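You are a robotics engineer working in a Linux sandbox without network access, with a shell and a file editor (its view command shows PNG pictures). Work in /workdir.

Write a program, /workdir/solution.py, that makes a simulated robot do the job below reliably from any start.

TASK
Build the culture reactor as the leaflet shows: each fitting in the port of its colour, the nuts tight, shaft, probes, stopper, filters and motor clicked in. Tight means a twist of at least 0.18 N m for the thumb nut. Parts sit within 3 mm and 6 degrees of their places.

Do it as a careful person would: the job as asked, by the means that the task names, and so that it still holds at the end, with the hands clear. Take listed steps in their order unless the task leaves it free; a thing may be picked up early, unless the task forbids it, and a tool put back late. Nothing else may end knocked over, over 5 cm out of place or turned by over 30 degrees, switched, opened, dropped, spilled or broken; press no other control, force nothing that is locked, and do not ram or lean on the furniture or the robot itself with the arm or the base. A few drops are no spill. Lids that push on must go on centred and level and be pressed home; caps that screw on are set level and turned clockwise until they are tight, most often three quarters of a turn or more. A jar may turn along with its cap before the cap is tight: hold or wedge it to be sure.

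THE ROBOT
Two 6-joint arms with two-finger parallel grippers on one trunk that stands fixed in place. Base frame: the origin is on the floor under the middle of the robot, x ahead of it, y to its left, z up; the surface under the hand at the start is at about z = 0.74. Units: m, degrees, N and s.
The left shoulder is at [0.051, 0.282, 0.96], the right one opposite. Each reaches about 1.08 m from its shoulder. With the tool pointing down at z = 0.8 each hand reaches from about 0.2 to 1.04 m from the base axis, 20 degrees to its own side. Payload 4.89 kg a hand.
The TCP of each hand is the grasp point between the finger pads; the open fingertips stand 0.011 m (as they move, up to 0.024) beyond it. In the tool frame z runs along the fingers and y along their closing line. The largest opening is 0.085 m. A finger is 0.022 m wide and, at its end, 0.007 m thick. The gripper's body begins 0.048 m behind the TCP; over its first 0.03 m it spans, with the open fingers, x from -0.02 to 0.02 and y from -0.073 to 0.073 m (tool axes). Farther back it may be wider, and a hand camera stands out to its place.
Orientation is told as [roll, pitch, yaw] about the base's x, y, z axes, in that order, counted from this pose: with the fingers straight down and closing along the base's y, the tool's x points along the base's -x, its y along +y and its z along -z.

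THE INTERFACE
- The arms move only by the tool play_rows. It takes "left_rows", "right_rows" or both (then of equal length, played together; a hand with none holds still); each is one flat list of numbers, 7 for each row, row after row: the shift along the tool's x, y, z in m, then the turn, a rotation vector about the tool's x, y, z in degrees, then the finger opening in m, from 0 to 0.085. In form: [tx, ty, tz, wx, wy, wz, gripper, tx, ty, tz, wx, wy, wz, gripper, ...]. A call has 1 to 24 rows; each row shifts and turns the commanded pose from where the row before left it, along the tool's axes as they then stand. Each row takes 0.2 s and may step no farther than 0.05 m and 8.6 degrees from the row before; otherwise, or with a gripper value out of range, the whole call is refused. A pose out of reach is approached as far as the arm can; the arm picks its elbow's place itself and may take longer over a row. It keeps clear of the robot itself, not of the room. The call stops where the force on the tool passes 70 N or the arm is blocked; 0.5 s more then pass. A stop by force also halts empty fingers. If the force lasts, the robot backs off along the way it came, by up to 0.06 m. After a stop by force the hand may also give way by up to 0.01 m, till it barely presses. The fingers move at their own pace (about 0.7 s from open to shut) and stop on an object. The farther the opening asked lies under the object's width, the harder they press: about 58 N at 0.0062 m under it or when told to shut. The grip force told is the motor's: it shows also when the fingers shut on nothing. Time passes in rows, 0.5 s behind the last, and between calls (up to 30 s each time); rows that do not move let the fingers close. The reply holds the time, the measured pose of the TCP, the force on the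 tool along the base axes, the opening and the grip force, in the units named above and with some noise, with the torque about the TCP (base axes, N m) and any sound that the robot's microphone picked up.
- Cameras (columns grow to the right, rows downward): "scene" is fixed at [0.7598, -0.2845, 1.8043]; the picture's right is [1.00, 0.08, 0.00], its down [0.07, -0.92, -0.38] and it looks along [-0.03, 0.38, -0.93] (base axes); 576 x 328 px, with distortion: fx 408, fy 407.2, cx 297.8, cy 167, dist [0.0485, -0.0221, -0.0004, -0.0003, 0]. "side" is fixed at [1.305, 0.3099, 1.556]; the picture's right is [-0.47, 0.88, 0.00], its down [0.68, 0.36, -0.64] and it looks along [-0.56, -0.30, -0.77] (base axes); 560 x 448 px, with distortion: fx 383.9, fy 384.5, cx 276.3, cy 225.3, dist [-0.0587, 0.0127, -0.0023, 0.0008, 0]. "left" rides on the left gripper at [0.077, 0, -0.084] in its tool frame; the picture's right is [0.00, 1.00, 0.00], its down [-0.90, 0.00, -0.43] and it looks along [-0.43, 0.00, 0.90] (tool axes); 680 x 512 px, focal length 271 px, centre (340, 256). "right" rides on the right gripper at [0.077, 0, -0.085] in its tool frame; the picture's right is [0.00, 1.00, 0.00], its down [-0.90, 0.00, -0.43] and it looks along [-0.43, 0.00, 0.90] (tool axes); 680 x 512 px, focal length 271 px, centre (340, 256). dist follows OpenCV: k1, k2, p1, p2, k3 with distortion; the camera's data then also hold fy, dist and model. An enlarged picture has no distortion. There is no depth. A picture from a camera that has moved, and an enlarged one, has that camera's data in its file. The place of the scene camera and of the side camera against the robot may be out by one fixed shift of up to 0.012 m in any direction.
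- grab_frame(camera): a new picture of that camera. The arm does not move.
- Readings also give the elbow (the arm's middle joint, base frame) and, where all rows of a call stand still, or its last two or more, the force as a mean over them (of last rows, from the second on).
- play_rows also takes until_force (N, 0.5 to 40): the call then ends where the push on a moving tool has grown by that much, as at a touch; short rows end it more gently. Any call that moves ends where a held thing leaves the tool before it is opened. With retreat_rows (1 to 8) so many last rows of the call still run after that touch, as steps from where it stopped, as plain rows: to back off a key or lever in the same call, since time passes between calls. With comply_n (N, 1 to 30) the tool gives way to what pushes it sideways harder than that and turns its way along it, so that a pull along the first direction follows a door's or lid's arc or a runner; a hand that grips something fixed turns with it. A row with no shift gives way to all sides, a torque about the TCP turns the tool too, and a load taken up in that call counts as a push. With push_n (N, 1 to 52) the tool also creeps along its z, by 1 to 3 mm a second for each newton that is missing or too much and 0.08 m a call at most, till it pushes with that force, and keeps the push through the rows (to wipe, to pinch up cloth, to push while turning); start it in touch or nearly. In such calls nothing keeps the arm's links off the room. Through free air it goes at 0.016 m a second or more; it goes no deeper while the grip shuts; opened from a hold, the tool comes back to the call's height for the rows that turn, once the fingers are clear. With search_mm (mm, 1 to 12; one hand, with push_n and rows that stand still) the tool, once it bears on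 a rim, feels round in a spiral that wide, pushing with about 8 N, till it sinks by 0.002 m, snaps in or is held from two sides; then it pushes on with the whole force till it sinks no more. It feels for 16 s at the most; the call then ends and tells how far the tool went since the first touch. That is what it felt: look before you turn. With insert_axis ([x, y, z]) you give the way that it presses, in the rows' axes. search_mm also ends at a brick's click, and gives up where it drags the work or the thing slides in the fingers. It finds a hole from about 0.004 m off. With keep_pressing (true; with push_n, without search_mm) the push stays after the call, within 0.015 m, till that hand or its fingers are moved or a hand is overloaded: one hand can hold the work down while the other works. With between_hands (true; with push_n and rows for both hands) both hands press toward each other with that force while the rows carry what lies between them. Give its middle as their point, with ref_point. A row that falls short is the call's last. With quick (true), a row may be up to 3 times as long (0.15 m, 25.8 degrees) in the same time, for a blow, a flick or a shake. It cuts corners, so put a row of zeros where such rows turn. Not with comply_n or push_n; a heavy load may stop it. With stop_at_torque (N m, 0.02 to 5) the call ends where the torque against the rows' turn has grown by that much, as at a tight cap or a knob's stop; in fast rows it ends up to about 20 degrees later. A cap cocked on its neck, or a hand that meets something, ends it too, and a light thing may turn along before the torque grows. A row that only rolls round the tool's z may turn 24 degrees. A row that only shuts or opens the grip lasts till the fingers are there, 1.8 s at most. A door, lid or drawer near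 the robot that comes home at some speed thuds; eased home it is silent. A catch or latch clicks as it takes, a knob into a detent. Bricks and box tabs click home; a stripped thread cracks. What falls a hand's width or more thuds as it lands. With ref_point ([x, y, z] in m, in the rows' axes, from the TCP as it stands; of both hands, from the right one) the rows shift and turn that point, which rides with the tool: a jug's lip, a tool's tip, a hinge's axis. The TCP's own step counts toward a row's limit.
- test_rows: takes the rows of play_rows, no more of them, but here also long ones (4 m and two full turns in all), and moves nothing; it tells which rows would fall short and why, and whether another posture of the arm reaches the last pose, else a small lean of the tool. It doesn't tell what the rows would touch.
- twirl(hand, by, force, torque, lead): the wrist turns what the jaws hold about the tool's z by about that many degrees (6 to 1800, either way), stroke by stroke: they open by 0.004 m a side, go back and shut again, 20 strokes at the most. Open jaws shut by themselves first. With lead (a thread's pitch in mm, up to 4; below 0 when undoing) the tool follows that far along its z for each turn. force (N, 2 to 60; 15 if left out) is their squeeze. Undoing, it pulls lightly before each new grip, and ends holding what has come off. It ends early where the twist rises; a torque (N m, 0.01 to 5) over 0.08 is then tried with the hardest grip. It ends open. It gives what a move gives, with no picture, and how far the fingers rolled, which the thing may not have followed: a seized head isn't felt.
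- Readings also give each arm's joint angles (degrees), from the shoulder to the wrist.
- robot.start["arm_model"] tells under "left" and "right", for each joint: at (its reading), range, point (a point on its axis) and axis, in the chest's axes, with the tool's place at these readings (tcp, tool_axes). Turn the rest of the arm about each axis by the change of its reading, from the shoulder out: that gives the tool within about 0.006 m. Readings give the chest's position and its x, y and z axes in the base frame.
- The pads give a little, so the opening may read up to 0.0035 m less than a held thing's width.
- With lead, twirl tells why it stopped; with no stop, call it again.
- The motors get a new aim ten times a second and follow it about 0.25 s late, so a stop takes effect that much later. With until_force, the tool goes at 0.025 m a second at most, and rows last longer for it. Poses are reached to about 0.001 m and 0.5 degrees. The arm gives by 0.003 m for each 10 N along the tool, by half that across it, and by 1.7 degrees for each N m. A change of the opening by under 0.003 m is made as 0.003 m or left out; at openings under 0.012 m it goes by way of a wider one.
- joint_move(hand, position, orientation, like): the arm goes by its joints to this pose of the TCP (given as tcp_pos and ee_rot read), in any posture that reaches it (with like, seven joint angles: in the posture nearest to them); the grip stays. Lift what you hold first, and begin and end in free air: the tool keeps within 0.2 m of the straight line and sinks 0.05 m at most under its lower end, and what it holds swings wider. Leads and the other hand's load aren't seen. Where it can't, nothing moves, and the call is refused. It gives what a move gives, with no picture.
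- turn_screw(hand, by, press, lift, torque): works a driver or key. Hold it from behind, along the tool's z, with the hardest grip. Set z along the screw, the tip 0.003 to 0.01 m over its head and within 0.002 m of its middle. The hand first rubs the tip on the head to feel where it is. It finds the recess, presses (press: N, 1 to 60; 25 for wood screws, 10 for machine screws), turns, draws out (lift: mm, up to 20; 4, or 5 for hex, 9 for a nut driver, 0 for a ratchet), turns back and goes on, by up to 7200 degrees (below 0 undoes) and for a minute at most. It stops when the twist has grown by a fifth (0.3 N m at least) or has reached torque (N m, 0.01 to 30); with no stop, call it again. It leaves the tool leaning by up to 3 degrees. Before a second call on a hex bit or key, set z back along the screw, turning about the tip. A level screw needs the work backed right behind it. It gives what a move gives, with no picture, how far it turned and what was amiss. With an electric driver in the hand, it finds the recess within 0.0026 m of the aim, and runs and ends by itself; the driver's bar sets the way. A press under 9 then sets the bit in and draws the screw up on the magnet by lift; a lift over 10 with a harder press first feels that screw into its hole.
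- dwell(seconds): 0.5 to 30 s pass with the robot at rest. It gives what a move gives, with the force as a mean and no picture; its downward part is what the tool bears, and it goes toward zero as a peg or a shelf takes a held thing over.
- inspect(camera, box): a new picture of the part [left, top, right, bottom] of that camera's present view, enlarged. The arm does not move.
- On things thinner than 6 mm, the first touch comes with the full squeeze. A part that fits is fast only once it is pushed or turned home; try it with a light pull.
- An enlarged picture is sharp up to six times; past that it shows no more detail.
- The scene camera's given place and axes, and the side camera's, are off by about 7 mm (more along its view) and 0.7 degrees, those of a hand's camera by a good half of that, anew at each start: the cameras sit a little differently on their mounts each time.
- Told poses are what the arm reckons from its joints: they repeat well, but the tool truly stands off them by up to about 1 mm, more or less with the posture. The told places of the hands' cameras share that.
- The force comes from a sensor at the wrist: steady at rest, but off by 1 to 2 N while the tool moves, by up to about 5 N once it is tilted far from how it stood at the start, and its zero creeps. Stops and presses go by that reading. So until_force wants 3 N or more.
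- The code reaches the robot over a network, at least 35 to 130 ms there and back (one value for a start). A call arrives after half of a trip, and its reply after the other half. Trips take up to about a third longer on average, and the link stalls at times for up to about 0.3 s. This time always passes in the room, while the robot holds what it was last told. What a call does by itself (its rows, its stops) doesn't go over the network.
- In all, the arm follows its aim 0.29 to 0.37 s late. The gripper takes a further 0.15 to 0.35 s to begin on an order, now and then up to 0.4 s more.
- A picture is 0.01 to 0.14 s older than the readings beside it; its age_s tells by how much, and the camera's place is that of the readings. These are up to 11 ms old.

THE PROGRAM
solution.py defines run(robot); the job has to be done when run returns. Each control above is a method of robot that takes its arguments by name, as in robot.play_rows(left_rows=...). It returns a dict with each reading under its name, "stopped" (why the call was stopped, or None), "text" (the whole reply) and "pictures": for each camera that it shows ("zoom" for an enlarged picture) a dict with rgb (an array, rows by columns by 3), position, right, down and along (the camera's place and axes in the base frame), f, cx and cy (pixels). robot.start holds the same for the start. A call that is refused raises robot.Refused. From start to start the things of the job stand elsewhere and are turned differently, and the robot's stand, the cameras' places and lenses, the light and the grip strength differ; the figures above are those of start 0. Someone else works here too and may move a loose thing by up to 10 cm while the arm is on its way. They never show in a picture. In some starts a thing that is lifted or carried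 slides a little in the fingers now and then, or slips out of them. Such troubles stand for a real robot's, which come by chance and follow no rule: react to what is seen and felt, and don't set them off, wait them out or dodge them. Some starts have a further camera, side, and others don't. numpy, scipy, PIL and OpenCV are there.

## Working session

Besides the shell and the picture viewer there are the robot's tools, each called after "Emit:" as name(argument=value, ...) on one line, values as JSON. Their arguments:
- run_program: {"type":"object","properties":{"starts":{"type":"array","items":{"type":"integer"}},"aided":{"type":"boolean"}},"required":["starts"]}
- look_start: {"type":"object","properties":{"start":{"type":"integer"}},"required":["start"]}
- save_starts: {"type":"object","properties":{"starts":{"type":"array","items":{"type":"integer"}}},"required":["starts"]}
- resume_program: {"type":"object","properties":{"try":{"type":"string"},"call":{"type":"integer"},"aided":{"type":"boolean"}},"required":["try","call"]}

Start 0 reads:
t: 0.0
left_tcp_pos: [0.6371, 0.2458, 1.0309]
left_ee_rot: [0.0, 0.0, -0.1]
left_wrist_force: [0.0, 0.0, 0.0]
left_wrist_torque: [0.0, 0.0, 0.0]
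left_opening: 0.0851
left_gripper_force: 0.0
left_joint angles: [3.9, 14.7, 0.0, 89.8, 104.6, 90.0, 3.9]
left_elbow: [0.167, 0.4059, 1.371]
right_tcp_pos: [0.6708, -0.3208, 1.0721]
right_ee_rot: [0.0, 0.0, 0.0]
right_wrist_force: [0.0, 0.0, 0.0]
right_wrist_torque: [0.0, 0.0, 0.0]
right_opening: 0.0851
right_gripper_force: 0.1
right_joint angles: [-3.3, 15.8, 0.0, 82.2, 98.0, 90.0, -3.3]
right_elbow: [0.1761, -0.4199, 1.3691]
chest position: [0.0001, -0.0, 0.9602]
chest axes: [[1.0, -0.0004, 0.0], [0.0004, 1.0, 0.0], [0.0, 0.0, 1.0]]
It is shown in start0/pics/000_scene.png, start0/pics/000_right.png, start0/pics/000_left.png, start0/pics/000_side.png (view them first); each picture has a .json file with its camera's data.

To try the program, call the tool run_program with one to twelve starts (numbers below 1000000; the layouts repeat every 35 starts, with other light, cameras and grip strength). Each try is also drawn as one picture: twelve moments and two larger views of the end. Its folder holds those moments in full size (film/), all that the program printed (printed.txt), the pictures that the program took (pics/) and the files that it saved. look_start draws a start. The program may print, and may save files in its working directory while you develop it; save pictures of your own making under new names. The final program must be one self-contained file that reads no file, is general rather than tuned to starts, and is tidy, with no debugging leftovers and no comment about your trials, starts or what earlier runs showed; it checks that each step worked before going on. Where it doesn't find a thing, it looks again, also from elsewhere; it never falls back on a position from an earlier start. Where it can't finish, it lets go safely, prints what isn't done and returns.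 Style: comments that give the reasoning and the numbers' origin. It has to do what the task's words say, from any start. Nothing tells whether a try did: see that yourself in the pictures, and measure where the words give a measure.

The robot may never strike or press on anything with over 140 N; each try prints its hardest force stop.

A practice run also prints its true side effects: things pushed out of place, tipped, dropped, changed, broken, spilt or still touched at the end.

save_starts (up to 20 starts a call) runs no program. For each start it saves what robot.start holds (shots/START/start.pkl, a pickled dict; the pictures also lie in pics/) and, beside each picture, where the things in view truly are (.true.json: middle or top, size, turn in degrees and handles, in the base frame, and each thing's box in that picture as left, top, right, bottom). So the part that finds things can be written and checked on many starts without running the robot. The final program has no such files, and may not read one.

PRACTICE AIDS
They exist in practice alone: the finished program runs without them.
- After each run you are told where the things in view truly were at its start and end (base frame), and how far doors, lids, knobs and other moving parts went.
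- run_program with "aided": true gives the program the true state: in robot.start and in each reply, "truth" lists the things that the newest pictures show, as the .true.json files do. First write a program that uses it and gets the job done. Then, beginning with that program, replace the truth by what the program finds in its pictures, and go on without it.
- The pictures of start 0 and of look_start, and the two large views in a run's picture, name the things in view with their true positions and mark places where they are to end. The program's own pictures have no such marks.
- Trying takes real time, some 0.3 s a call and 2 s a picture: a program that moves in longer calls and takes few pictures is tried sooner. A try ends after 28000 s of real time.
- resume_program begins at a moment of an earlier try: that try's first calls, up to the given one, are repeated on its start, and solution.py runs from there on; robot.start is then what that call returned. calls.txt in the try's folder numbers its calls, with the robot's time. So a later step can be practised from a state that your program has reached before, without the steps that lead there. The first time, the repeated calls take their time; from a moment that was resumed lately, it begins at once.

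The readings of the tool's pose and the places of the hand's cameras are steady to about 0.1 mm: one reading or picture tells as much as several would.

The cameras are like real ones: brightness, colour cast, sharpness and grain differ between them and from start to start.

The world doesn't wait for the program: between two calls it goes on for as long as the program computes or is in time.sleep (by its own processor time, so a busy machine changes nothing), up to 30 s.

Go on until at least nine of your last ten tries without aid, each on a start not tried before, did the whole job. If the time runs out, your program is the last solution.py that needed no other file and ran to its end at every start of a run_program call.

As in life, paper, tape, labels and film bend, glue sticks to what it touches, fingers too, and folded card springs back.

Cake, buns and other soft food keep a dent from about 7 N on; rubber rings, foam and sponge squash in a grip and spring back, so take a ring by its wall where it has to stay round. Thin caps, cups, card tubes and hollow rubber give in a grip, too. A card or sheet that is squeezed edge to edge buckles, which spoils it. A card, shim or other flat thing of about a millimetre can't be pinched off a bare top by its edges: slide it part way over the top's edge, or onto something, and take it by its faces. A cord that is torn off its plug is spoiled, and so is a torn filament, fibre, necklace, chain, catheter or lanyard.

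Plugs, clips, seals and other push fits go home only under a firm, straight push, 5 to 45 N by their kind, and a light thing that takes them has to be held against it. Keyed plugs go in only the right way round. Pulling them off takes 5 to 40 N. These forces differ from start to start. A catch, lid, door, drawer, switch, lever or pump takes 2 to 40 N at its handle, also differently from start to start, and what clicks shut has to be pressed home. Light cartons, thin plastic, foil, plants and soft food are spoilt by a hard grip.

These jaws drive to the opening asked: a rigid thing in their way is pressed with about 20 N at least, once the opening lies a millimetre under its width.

```bash
cd /workdir; ls -laR . | head -50; cat start0/pics/*.json; nproc; free -g; python3 -c "import cv2, scipy, numpy; print(cv2.__version__, scipy.__version__, numpy.__version__)"
```

```text
.:
total 16
drwxr-xr-x  4 agent agent 4096 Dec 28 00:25 .
drwxr-xr-x 22 root  root  4096 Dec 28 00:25 ..
drwxr-xr-x  2 agent agent 4096 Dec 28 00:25 pics
drwxr-xr-x  3 agent agent 4096 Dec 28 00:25 start0

./pics:
total 8
drwxr-xr-x 2 agent agent 4096 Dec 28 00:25 .
drwxr-xr-x 4 agent agent 4096 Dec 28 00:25 ..

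./start0:
total 12
drwxr-xr-x 3 agent agent 4096 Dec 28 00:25 .
drwxr-xr-x 4 agent agent 4096 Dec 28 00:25 ..
drwxr-xr-x 2 agent agent 4096 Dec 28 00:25 pics

./start0/pics:
total 1652
drwxr-xr-x 2 agent agent   4096 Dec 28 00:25 .
drwxr-xr-x 3 agent agent   4096 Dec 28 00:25 ..
-rw-r--r-- 1 agent agent    194 Jan  1  1970 000_left.json
-rw-r--r-- 1 agent agent 409151 Jan  1  1970 000_left.png
-rw-r--r-- 1 agent agent    196 Jan  1  1970 000_right.json
-rw-r--r-- 1 agent agent 504834 Jan  1  1970 000_right.png
-rw-r--r-- 1 agent agent    276 Jan  1  1970 000_scene.json
-rw-r--r-- 1 agent agent 306979 Jan  1  1970 000_scene.png
-rw-r--r-- 1 agent agent    273 Jan  1  1970 000_side.json
-rw-r--r-- 1 agent agent 439367 Jan  1  1970 000_side.png
{"position": [0.5602, 0.2462, 1.1155], "right": [0.0007, 1.0, 0.0022], "down": [0.9024, -0.0016, 0.4309], "along": [0.4309, 0.0017, -0.9024], "f": 270.8, "cx": 340.0, "cy": 256.0, "age_s": 0.05}{"position": [0.5936, -0.3197, 1.1569], "right": [0.0005, 1.0, 0.0029], "down": [0.9029, -0.0017, 0.4298], "along": [0.4298, 0.0024, -0.9029], "f": 270.8, "cx": 340.0, "cy": 256.0, "age_s": 0.024}{"position": [0.7598, -0.2845, 1.8043], "right": [0.9967, 0.081, 0.0], "down": [0.075, -0.9223, -0.3791], "along": [-0.0307, 0.3779, -0.9253], "f": 408.0, "cx": 297.8, "cy": 167.0, "fy": 407.2, "dist": [0.0485, -0.0221, -0.0004, -0.0003, 0], "model": "radial", "age_s": 0.114}{"position": [1.305, 0.3099, 1.556], "right": [-0.4696, 0.8829, 0.0], "down": [0.6809, 0.3622, -0.6366], "along": [-0.562, -0.2989, -0.7712], "f": 383.9, "cx": 276.3, "cy": 225.3, "fy": 384.5, "dist": [-0.0587, 0.0127, -0.0023, 0.0008, 0], "model": "radial", "age_s": 0.08}2
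               total        used        free      shared  buff/cache   available
Mem:               3           0           3           0           0           3
Swap:              0           0           0
4.12.0 1.16.1 2.3.5
```

View /workdir/start0/pics/000_scene.png

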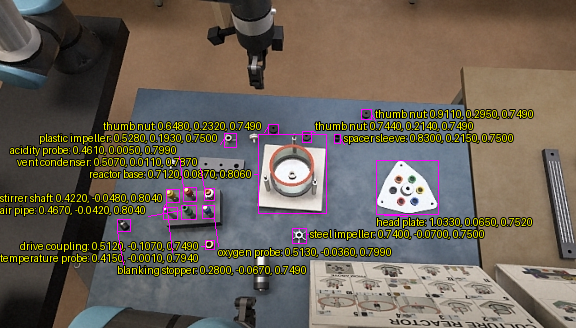

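View /workdir/start0/pics/000_right.png

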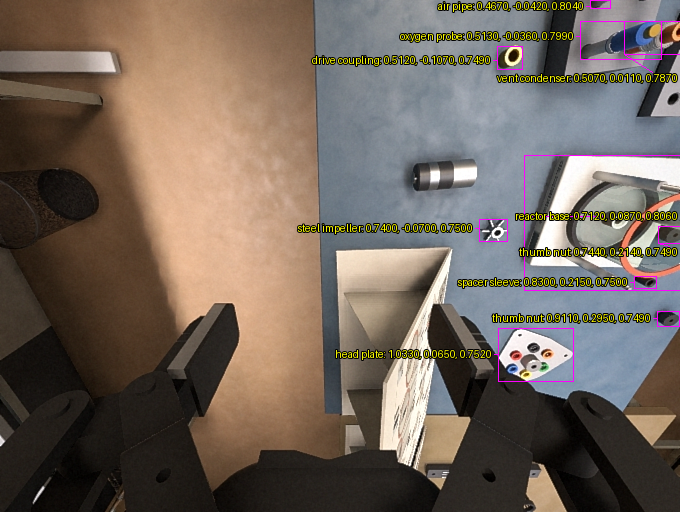

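View /workdir/start0/pics/000_left.png

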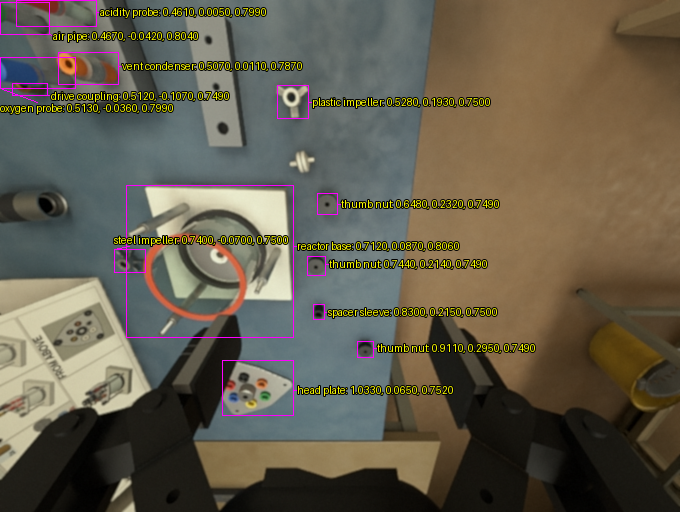

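View /workdir/start0/pics/000_side.png

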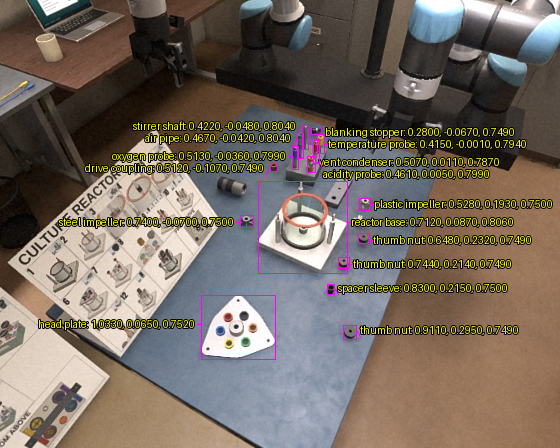

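Emit:
save_starts(starts=[0,1,2,3,4,5,6,7,8,9,10,11,12,13,14,15,16,17,18,19])

```text
shots/0: start.pkl, pics/000_scene.true.json, pics/000_right.true.json, pics/000_left.true.json, pics/000_side.true.json
shots/1: start.pkl, pics/000_scene.true.json, pics/000_right.true.json, pics/000_left.true.json, pics/000_side.true.json
shots/2: start.pkl, pics/000_scene.true.json, pics/000_right.true.json, pics/000_left.true.json, pics/000_side.true.json
shots/3: start.pkl, pics/000_scene.true.json, pics/000_right.true.json, pics/000_left.true.json, pics/000_side.true.json
shots/4: start.pkl, pics/000_scene.true.json, pics/000_right.true.json, pics/000_left.true.json, pics/000_side.true.json
shots/5: start.pkl, pics/000_scene.true.json, pics/000_right.true.json, pics/000_left.true.json, pics/000_side.true.json
shots/6: start.pkl, pics/000_scene.true.json, pics/000_right.true.json, pics/000_left.true.json, pics/000_side.true.json
shots/7: start.pkl, pics/000_scene.true.json, pics/000_right.true.json, pics/000_left.true.json, pics/000_side.true.json
shots/8: start.pkl, pics/000_scene.true.json, pics/000_right.true.json, pics/000_left.true.json, pics/000_side.true.json
shots/9: start.pkl, pics/000_scene.true.json, pics/000_right.true.json, pics/000_left.true.json, pics/000_side.true.json
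shots/10: start.pkl, pics/000_scene.true.json, pics/000_right.true.json, pics/000_left.true.json, pics/000_side.true.json
shots/11: start.pkl, pics/000_scene.true.json, pics/000_right.true.json, pics/000_left.true.json, pics/000_side.true.json
shots/12: start.pkl, pics/000_scene.true.json, pics/000_right.true.json, pics/000_left.true.json, pics/000_side.true.json
shots/13: start.pkl, pics/000_scene.true.json, pics/000_right.true.json, pics/000_left.true.json, pics/000_side.true.json
shots/14: start.pkl, pics/000_scene.true.json, pics/000_right.true.json, pics/000_left.true.json, pics/000_side.true.json
shots/15: start.pkl, pics/000_scene.true.json, pics/000_right.true.json, pics/000_left.true.json, pics/000_side.true.json
shots/16: start.pkl, pics/000_scene.true.json, pics/000_right.true.json, pics/000_left.true.json, pics/000_side.true.json
shots/17: start.pkl, pics/000_scene.true.json, pics/000_right.true.json, pics/000_left.true.json, pics/000_side.true.json
shots/18: start.pkl, pics/000_scene.true.json, pics/000_right.true.json, pics/000_left.true.json, pics/000_side.true.json
shots/19: start.pkl, pics/000_scene.true.json, pics/000_right.true.json, pics/000_left.true.json, pics/000_side.true.json
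```

Emit:
save_starts(starts=[20,21,22,23,24,25,26,27,28,29,30,31,32,33,34,35])

```text
shots/20: start.pkl, pics/000_scene.true.json, pics/000_right.true.json, pics/000_left.true.json, pics/000_side.true.json
shots/21: start.pkl, pics/000_scene.true.json, pics/000_right.true.json, pics/000_left.true.json, pics/000_side.true.json
shots/22: start.pkl, pics/000_scene.true.json, pics/000_right.true.json, pics/000_left.true.json, pics/000_side.true.json
shots/23: start.pkl, pics/000_scene.true.json, pics/000_right.true.json, pics/000_left.true.json, pics/000_side.true.json
shots/24: start.pkl, pics/000_scene.true.json, pics/000_right.true.json, pics/000_left.true.json, pics/000_side.true.json
shots/25: start.pkl, pics/000_scene.true.json, pics/000_right.true.json, pics/000_left.true.json, pics/000_side.true.json
shots/26: start.pkl, pics/000_scene.true.json, pics/000_right.true.json, pics/000_left.true.json, pics/000_side.true.json
shots/27: start.pkl, pics/000_scene.true.json, pics/000_right.true.json, pics/000_left.true.json, pics/000_side.true.json
shots/28: start.pkl, pics/000_scene.true.json, pics/000_right.true.json, pics/000_left.true.json, pics/000_side.true.json
shots/29: start.pkl, pics/000_scene.true.json, pics/000_right.true.json, pics/000_left.true.json, pics/000_side.true.json
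shots/30: start.pkl, pics/000_scene.true.json, pics/000_right.true.json, pics/000_left.true.json, pics/000_side.true.json
shots/31: start.pkl, pics/000_scene.true.json, pics/000_right.true.json, pics/000_left.true.json, pics/000_side.true.json
shots/32: start.pkl, pics/000_scene.true.json, pics/000_right.true.json, pics/000_left.true.json, pics/000_side.true.json
shots/33: start.pkl, pics/000_scene.true.json, pics/000_right.true.json, pics/000_left.true.json, pics/000_side.true.json
shots/34: start.pkl, pics/000_scene.true.json, pics/000_right.true.json, pics/000_left.true.json, pics/000_side.true.json
shots/35: start.pkl, pics/000_scene.true.json, pics/000_right.true.json, pics/000_left.true.json, pics/000_side.true.json
```

```bash
cd /workdir; ls shots/0 shots/0/pics; cat shots/0/pics/000_scene.true.json; echo; python3 -c "
import pickle
s=pickle.load(open('shots/0/start.pkl','rb'))
for k,v in s.items():
    if k=='pictures': print({c:{kk:(vv.shape if hasattr(vv,'shape') else vv) for kk,vv in p.items()} for c,p in v.items()})
    else: print(k,':',v)
"
```

```text
shots/0:
pics
start.pkl

shots/0/pics:
000_left.json
000_left.png
000_left.true.json
000_right.json
000_right.png
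000_right.true.json
000_scene.json
000_scene.png
000_scene.true.json
000_side.json
000_side.png
000_side.true.json
{"time_s": 0.0, "things": [{"name": "reactor base", "centre": [0.712, 0.087, 0.806], "size": [0.17, 0.18, 0.132], "yaw": -1.0, "tilt": 0, "foot_top_z": [0.74, 0.872], "box": [258, 134, 326, 213]}, {"name": "steel impeller", "centre": [0.74, -0.07, 0.75], "size": [0.04, 0.035, 0.019], "yaw": -89.0, "tilt": 0, "foot_top_z": [0.74, 0.759], "box": [292, 228, 306, 243]}, {"name": "spacer sleeve", "centre": [0.83, 0.215, 0.75], "size": [0.017, 0.017, 0.02], "yaw": 26.0, "tilt": 0, "foot_top_z": [0.74, 0.76], "box": [334, 134, 340, 143]}, {"name": "plastic impeller", "centre": [0.528, 0.193, 0.75], "size": [0.033, 0.038, 0.019], "yaw": 4.0, "tilt": 0, "foot_top_z": [0.74, 0.759], "box": [224, 133, 236, 147]}, {"name": "drive coupling", "centre": [0.512, -0.107, 0.749], "size": [0.02, 0.019, 0.018], "yaw": 177.0, "tilt": 0, "foot_top_z": [0.74, 0.758], "box": [205, 240, 214, 249]}, {"name": "head plate", "centre": [1.033, 0.065, 0.752], "size": [0.149, 0.15, 0.024], "yaw": -116.0, "tilt": 0, "foot_top_z": [0.74, 0.764], "box": [376, 160, 438, 214]}, {"name": "air pipe", "centre": [0.467, -0.042, 0.804], "size": [0.018, 0.018, 0.121], "yaw": -173.0, "tilt": 0, "foot_top_z": [0.744, 0.865], "box": [181, 205, 196, 219]}, {"name": "vent condenser", "centre": [0.507, 0.011, 0.787], "size": [0.021, 0.021, 0.086], "yaw": -173.0, "tilt": 0, "foot_top_z": [0.744, 0.83], "box": [204, 188, 214, 200]}, {"name": "stirrer shaft", "centre": [0.422, -0.048, 0.804], "size": [0.01, 0.01, 0.121], "yaw": -173.0, "tilt": 0, "foot_top_z": [0.744, 0.865], "box": [163, 207, 177, 219]}, {"name": "thumb nut", "centre": [0.648, 0.232, 0.749], "size": [0.026, 0.026, 0.018], "yaw": -79.0, "tilt":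 0, "foot_top_z": [0.74, 0.758], "box": [268, 124, 278, 134]}, {"name": "thumb nut", "centre": [0.911, 0.295, 0.749], "size": [0.026, 0.026, 0.018], "yaw": -115.0, "tilt": 0, "foot_top_z": [0.74, 0.758], "box": [361, 109, 371, 119]}, {"name": "thumb nut", "centre": [0.744, 0.214, 0.749], "size": [0.026, 0.026, 0.018], "yaw": 106.0, "tilt": 0, "foot_top_z": [0.74, 0.758], "box": [302, 131, 311, 142]}, {"name": "acidity probe", "centre": [0.461, 0.005, 0.799], "size": [0.018, 0.018, 0.11], "yaw": -173.0, "tilt": 0, "foot_top_z": [0.744, 0.854], "box": [183, 187, 196, 201]}, {"name": "oxygen probe", "centre": [0.513, -0.036, 0.799], "size": [0.018, 0.018, 0.11], "yaw": -173.0, "tilt": 0, "foot_top_z": [0.744, 0.854], "box": [202, 205, 214, 218]}, {"name": "temperature probe", "centre": [0.415, -0.001, 0.794], "size": [0.018, 0.018, 0.1], "yaw": -173.0, "tilt": 0, "foot_top_z": [0.744, 0.844], "box": [166, 189, 179, 202]}, {"name": "blanking stopper", "centre": [0.28, -0.067, 0.749], "size": [0.018, 0.018, 0.034], "yaw": -132.0, "tilt": 90, "foot_top_z": [0.738, 0.761], "box": [117, 219, 130, 231]}]}
stopped : None
text : t: 0.0
left_tcp_pos: [0.6371, 0.2458, 1.0309]
left_ee_rot: [0.0, 0.0, -0.1]
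left_wrist_force: [0.0, 0.0, 0.0]
left_wrist_torque: [0.0, 0.0, 0.0]
left_opening: 0.0851
left_gripper_force: 0.0
left_joint angles: [3.9, 14.7, 0.0, 89.8, 104.6, 90.0, 3.9]
left_elbow: [0.167, 0.4059, 1.371]
right_tcp_pos: [0.6708, -0.3208, 1.0721]
right_ee_rot: [0.0, 0.0, 0.0]
right_wrist_force: [0.0, 0.0, 0.0]
right_wrist_torque: [0.0, 0.0, 0.0]
right_opening: 0.0851
right_gripper_force: 0.1
right_joint angles: [-3.3, 15.8, 0.0, 82.2, 98.0, 90.0, -3.3]
right_elbow: [0.1761, -0.4199, 1.3691]
chest position: [0.0001, -0.0, 0.9602]
chest axes: [[1.0, -0.0004, 0.0], [0.0004, 1.0, 0.0], [0.0, 0.0, 1.0]]
t : 0.0
left_tcp_pos : [0.6371, 0.2458, 1.0309]
left_ee_rot : [0.0, 0.0, -0.1]
left_wrist_force : [0.0, 0.0, 0.0]
left_wrist_torque : [0.0, 0.0, 0.0]
left_opening : 0.0851
left_gripper_force : 0.0
left_joint angles : [3.9, 14.7, 0.0, 89.8, 104.6, 90.0, 3.9]
left_elbow : [0.167, 0.4059, 1.371]
right_tcp_pos : [0.6708, -0.3208, 1.0721]
right_ee_rot : [0.0, 0.0, 0.0]
right_wrist_force : [0.0, 0.0, 0.0]
right_wrist_torque : [0.0, 0.0, 0.0]
right_opening : 0.0851
right_gripper_force : 0.1
right_joint angles : [-3.3, 15.8, 0.0, 82.2, 98.0, 90.0, -3.3]
right_elbow : [0.1761, -0.4199, 1.3691]
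chest position : [0.0001, -0.0, 0.9602]
chest axes : [[1.0, -0.0004, 0.0], [0.0004, 1.0, 0.0], [0.0, 0.0, 1.0]]
{'scene': {'position': (3,), 'right': (3,), 'down': (3,), 'along': (3,), 'f': 408.0, 'cx': 297.8, 'cy': 167.0, 'fy': 407.2, 'dist': (5,), 'model': 'radial', 'age_s': 0.114, 'rgb': (328, 576, 3)}, 'right': {'position': (3,), 'right': (3,), 'down': (3,), 'along': (3,), 'f': 270.8, 'cx': 340.0, 'cy': 256.0, 'age_s': 0.024, 'rgb': (512, 680, 3)}, 'left': {'position': (3,), 'right': (3,), 'down': (3,), 'along': (3,), 'f': 270.8, 'cx': 340.0, 'cy': 256.0, 'age_s': 0.05, 'rgb': (512, 680, 3)}, 'side': {'position': (3,), 'right': (3,), 'down': (3,), 'along': (3,), 'f': 383.9, 'cx': 276.3, 'cy': 225.3, 'fy': 384.5, 'dist': (5,), 'model': 'radial', 'age_s': 0.08, 'rgb': (448, 560, 3)}}
arm_model : {'left': {'at': [3.92, 14.67, 0.0, 89.84, 104.56, 89.97, 3.89], 'range': [[-170.0, 170.0], [-95.0, 112.0], [0.0, 0.0], [2.0, 164.0], [-66.0, 273.0], [-170.0, 170.0], [-175.0, 175.0]], 'point': [[0.06, 0.42, 0.0], [0.0506, 0.2823, 0.0], [0.0506, 0.2823, 0.0], [0.1669, 0.4057, 0.4111], [0.5455, 0.3797, 0.3129], [0.5369, 0.253, 0.3129], [0.6367, 0.2461, 0.213]], 'axis': [[0.0, 0.0, -1.0], [0.0684, 0.9977, 0.0], [0.0, 0.0, 0.0], [0.0684, 0.9977, 0.0], [-0.0684, -0.9977, 0.0], [0.9977, -0.0684, 0.0008], [-0.0007, 0.0006, 1.0]], 'slides': [False, False, False, False, False, False, False], 'tcp': [0.6368, 0.246, 0.0709], 'tool_axes': [[-1.0, 0.0005, -0.0007], [0.0005, 1.0, -0.0006], [0.0007, -0.0006, -1.0]]}, 'right': {'at': [-3.27, 15.83, 0.0, 82.2, 98.0, 89.98, -3.27], 'range': [[-170.0, 170.0], [-95.0, 112.0], [0.0, 0.0], [2.0, 164.0], [-66.0, 273.0], [-170.0, 170.0], [-175.0, 175.0]], 'point': [[0.06, -0.42, 0.0], [0.0679, -0.2822, 0.0], [0.0679, -0.2822, 0.0], [0.1761, -0.4196, 0.4089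], [0.5637, -0.4418, 0.3542], [0.5709, -0.315, 0.3542], [0.6707, -0.3207, 0.2541]], 'axis': [[0.0, 0.0, 1.0], [0.0571, 0.9984, 0.0], [0.0, 0.0, 0.0], [0.0571, 0.9984, 0.0], [-0.0571, -0.9984, 0.0], [-0.9984, 0.0571, 0.0005], [-0.0004, 0.0004, -1.0]], 'slides': [False, False, False, False, False, False, False], 'tcp': [0.6706, -0.3206, 0.1121], 'tool_axes': [[-1.0, 0.0, 0.0004], [0.0, 1.0, 0.0004], [-0.0004, 0.0004, -1.0]]}}
```

```bash
cd /workdir; mkdir -p tmp; python3 -c "
import pickle, numpy as np, cv2
ims=[]
for i in range(36):
    s=pickle.load(open(f'shots/{i}/start.pkl','rb'))
    p=s['pictures']
    print(i,list(p),p['scene']['rgb'].shape,np.round(p['scene']['position'],2),round(p['scene']['f']),p['left']['rgb'].shape,p['left']['f'],s['left_tcp_pos'],s['right_tcp_pos'],s['chest position'])
    im=p['scene']['rgb'][:,:,::-1].copy()
    im=cv2.resize(im,(576,328))
    cv2.putText(im,str(i),(5,25),0,0.9,(0,255,255),2)
    ims.append(im)
for k in range(3):
    cv2.imwrite(f'tmp/sc{k}.png',np.vstack([np.hstack(ims[k*12+r*3:k*12+r*3+3]) for r in range(4)]))
"
```

```text
0 ['scene', 'right', 'left', 'side'] (328, 576, 3) [ 0.76 -0.28  1.8 ] 408 (512, 680, 3) 270.8 [0.6371, 0.2458, 1.0309] [0.6708, -0.3208, 1.0721] [0.0001, -0.0, 0.9602]
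1 ['scene', 'right', 'left', 'side'] (328, 576, 3) [0.79 0.44 1.89] 388 (512, 680, 3) 270.8 [0.6399, 0.1913, 1.0597] [0.6566, -0.3506, 1.0135] [0.0001, -0.0001, 0.9601]
2 ['scene', 'right', 'left', 'side'] (328, 576, 3) [0.43 0.17 1.78] 323 (512, 680, 3) 270.8 [0.6867, 0.3642, 1.0724] [0.5309, -0.1774, 1.0977] [-0.0, -0.0, 0.9601]
3 ['scene', 'right', 'left', 'side'] (328, 576, 3) [0.57 0.42 1.81] 294 (512, 680, 3) 270.8 [0.6382, 0.4244, 1.0649] [0.5336, -0.1719, 1.0382] [-0.0, -0.0, 0.96]
4 ['scene', 'right', 'left', 'side'] (328, 576, 3) [0.71 0.32 1.81] 437 (512, 680, 3) 270.8 [0.5404, 0.1481, 1.0448] [0.6346, -0.4122, 1.04] [0.0002, 0.0, 0.9601]
5 ['scene', 'right', 'left', 'side'] (328, 576, 3) [0.72 0.66 2.15] 440 (512, 680, 3) 270.8 [0.5295, 0.2916, 1.0988] [0.534, -0.1696, 1.0828] [0.0, -0.0001, 0.9602]
6 ['scene', 'right', 'left', 'side'] (328, 576, 3) [0.85 0.25 1.85] 281 (512, 680, 3) 270.8 [0.5493, 0.1107, 1.0792] [0.6562, -0.3318, 0.9933] [-0.0001, 0.0002, 0.9599]
7 ['scene', 'right', 'left', 'side'] (328, 576, 3) [0.64 0.48 1.86] 440 (512, 680, 3) 270.8 [0.5261, 0.3595, 1.0747] [0.5894, -0.1356, 1.0764] [0.0002, -0.0001, 0.9601]
8 ['scene', 'right', 'left', 'side'] (328, 576, 3) [0.76 0.49 1.86] 440 (512, 680, 3) 270.8 [0.6175, 0.5065, 1.0049] [0.5437, -0.1378, 1.0653] [-0.0001, -0.0001, 0.9599]
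9 ['scene', 'right', 'left', 'side'] (328, 576, 3) [ 0.79 -0.03  1.86] 436 (512, 680, 3) 270.8 [0.6582, 0.2647, 1.0049] [0.5333, -0.2643, 1.0314] [-0.0, 0.0001, 0.9601]
10 ['scene', 'right', 'left', 'side'] (328, 576, 3) [0.82 0.2  1.88] 387 (512, 680, 3) 270.8 [0.5449, 0.131, 1.0869] [0.5374, -0.3474, 1.0183] [0.0001, 0.0002, 0.9599]
11 ['scene', 'right', 'left', 'side'] (328, 576, 3) [0.64 0.3  1.8 ] 440 (512, 680, 3) 270.8 [0.5603, 0.2466, 1.0933] [0.7082, -0.286, 0.9968] [0.0001, -0.0001, 0.9601]
12 ['scene', 'right', 'left', 'side'] (328, 576, 3) [0.42 0.56 2.11] 440 (512, 680, 3) 270.8 [0.58, 0.2106, 0.9961] [0.6172, -0.2682, 1.0724] [-0.0001, 0.0001, 0.9601]
13 ['scene', 'right', 'left', 'side'] (328, 576, 3) [0.75 0.46 1.79] 392 (512, 680, 3) 270.8 [0.5415, 0.2455, 1.0762] [0.5876, -0.212, 1.0433] [-0.0002, 0.0, 0.9599]
14 ['scene', 'right', 'left', 'side'] (328, 576, 3) [0.66 0.43 1.86] 389 (512, 680, 3) 270.8 [0.6654, 0.3257, 1.0813] [0.5784, -0.1777, 1.0095] [-0.0001, -0.0001, 0.9599]
15 ['scene', 'right', 'left', 'side'] (328, 576, 3) [0.54 0.16 1.82] 393 (512, 680, 3) 270.8 [0.5553, 0.2529, 1.0] [0.6484, -0.289, 1.0453] [-0.0001, -0.0001, 0.96]
16 ['scene', 'right', 'left', 'side'] (328, 576, 3) [0.77 0.26 1.81] 440 (512, 680, 3) 270.8 [0.511, 0.2307, 1.09] [0.6351, -0.3398, 1.0883] [-0.0001, 0.0, 0.9599]
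17 ['scene', 'right', 'left', 'side'] (328, 576, 3) [0.55 0.27 1.76] 440 (512, 680, 3) 270.8 [0.6751, 0.2781, 1.0645] [0.6875, -0.3048, 1.0556] [-0.0001, 0.0, 0.9599]
18 ['scene', 'right', 'left', 'side'] (328, 576, 3) [0.77 0.47 1.81] 404 (512, 680, 3) 270.8 [0.5983, 0.3056, 1.0896] [0.5953, -0.2245, 1.0454] [-0.0001, 0.0001, 0.9598]
19 ['scene', 'right', 'left', 'side'] (328, 576, 3) [0.56 0.28 1.81] 440 (512, 680, 3) 270.8 [0.544, 0.1344, 1.0691] [0.5337, -0.3018, 1.0472] [0.0001, -0.0, 0.96]
20 ['scene', 'right', 'left', 'side'] (328, 576, 3) [0.66 0.37 1.76] 431 (512, 680, 3) 270.8 [0.6158, 0.3165, 1.0354] [0.6101, -0.2368, 1.0525] [0.0001, -0.0001, 0.9599]
21 ['scene', 'right', 'left', 'side'] (328, 576, 3) [0.75 0.53 1.81] 420 (512, 680, 3) 270.8 [0.5661, 0.2313, 1.0191] [0.5927, -0.1433, 1.099] [-0.0, -0.0, 0.96]
22 ['scene', 'right', 'left', 'side'] (328, 576, 3) [0.97 0.31 1.81] 439 (512, 680, 3) 270.8 [0.5992, 0.1519, 1.0962] [0.5571, -0.2341, 1.0008] [0.0001, -0.0, 0.96]
23 ['scene', 'right', 'left', 'side'] (328, 576, 3) [ 0.92 -0.03  1.85] 440 (512, 680, 3) 270.8 [0.534, 0.1718, 1.0229] [0.5436, -0.291, 1.0095] [0.0001, -0.0001, 0.9598]
24 ['scene', 'right', 'left', 'side'] (328, 576, 3) [ 0.73 -0.12  1.79] 440 (512, 680, 3) 270.8 [0.5253, 0.1955, 1.0858] [0.6293, -0.2823, 1.0312] [-0.0, -0.0001, 0.9599]
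25 ['scene', 'right', 'left', 'side'] (328, 576, 3) [0.86 0.29 1.84] 392 (512, 680, 3) 270.8 [0.6097, 0.2594, 1.0669] [0.6217, -0.2223, 1.0154] [0.0, 0.0001, 0.96]
26 ['scene', 'right', 'left', 'side'] (328, 576, 3) [0.76 0.31 1.79] 396 (512, 680, 3) 270.8 [0.6646, 0.2261, 1.065] [0.5177, -0.2151, 1.0563] [0.0, -0.0, 0.96]
27 ['scene', 'right', 'left', 'side'] (328, 576, 3) [0.67 0.46 1.76] 371 (512, 680, 3) 270.8 [0.6227, 0.295, 1.0133] [0.6018, -0.1771, 1.0775] [0.0003, -0.0002, 0.9601]
28 ['scene', 'right', 'left', 'side'] (328, 576, 3) [ 1.01 -0.09  1.83] 398 (512, 680, 3) 270.8 [0.6644, 0.2766, 1.006] [0.5311, -0.3362, 1.0695] [-0.0001, 0.0001, 0.96]
29 ['scene', 'right', 'left', 'side'] (328, 576, 3) [0.72 0.47 1.79] 439 (512, 680, 3) 270.8 [0.588, 0.1925, 1.0154] [0.6709, -0.2996, 1.0411] [0.0001, -0.0001, 0.9599]
30 ['scene', 'right', 'left', 'side'] (328, 576, 3) [0.73 0.4  1.79] 394 (512, 680, 3) 270.8 [0.6194, 0.2924, 1.057] [0.5036, -0.244, 1.029] [0.0001, -0.0001, 0.96]
31 ['scene', 'right', 'left', 'side'] (328, 576, 3) [0.56 0.33 1.87] 440 (512, 680, 3) 270.8 [0.5374, 0.1598, 1.0588] [0.7096, -0.2801, 0.992] [-0.0, 0.0, 0.96]
32 ['scene', 'right', 'left', 'side'] (328, 576, 3) [0.69 0.52 1.79] 440 (512, 680, 3) 270.8 [0.5127, 0.3334, 0.9919] [0.552, -0.097, 1.0513] [-0.0001, -0.0001, 0.96]
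33 ['scene', 'right', 'left', 'side'] (328, 576, 3) [0.63 0.38 1.86] 440 (512, 680, 3) 270.8 [0.5216, 0.2055, 1.0841] [0.6888, -0.3173, 0.992] [0.0003, 0.0001, 0.9601]
34 ['scene', 'right', 'left', 'side'] (328, 576, 3) [0.77 0.02 1.85] 427 (512, 680, 3) 270.8 [0.659, 0.4008, 1.0548] [0.5664, -0.2504, 1.0553] [0.0002, -0.0001, 0.96]
35 ['scene', 'right', 'left', 'side'] (328, 576, 3) [ 0.7  -0.21  1.83] 402 (512, 680, 3) 270.8 [0.5688, 0.2042, 1.0758] [0.6812, -0.3215, 1.0685] [0.0001, -0.0, 0.9598]
```

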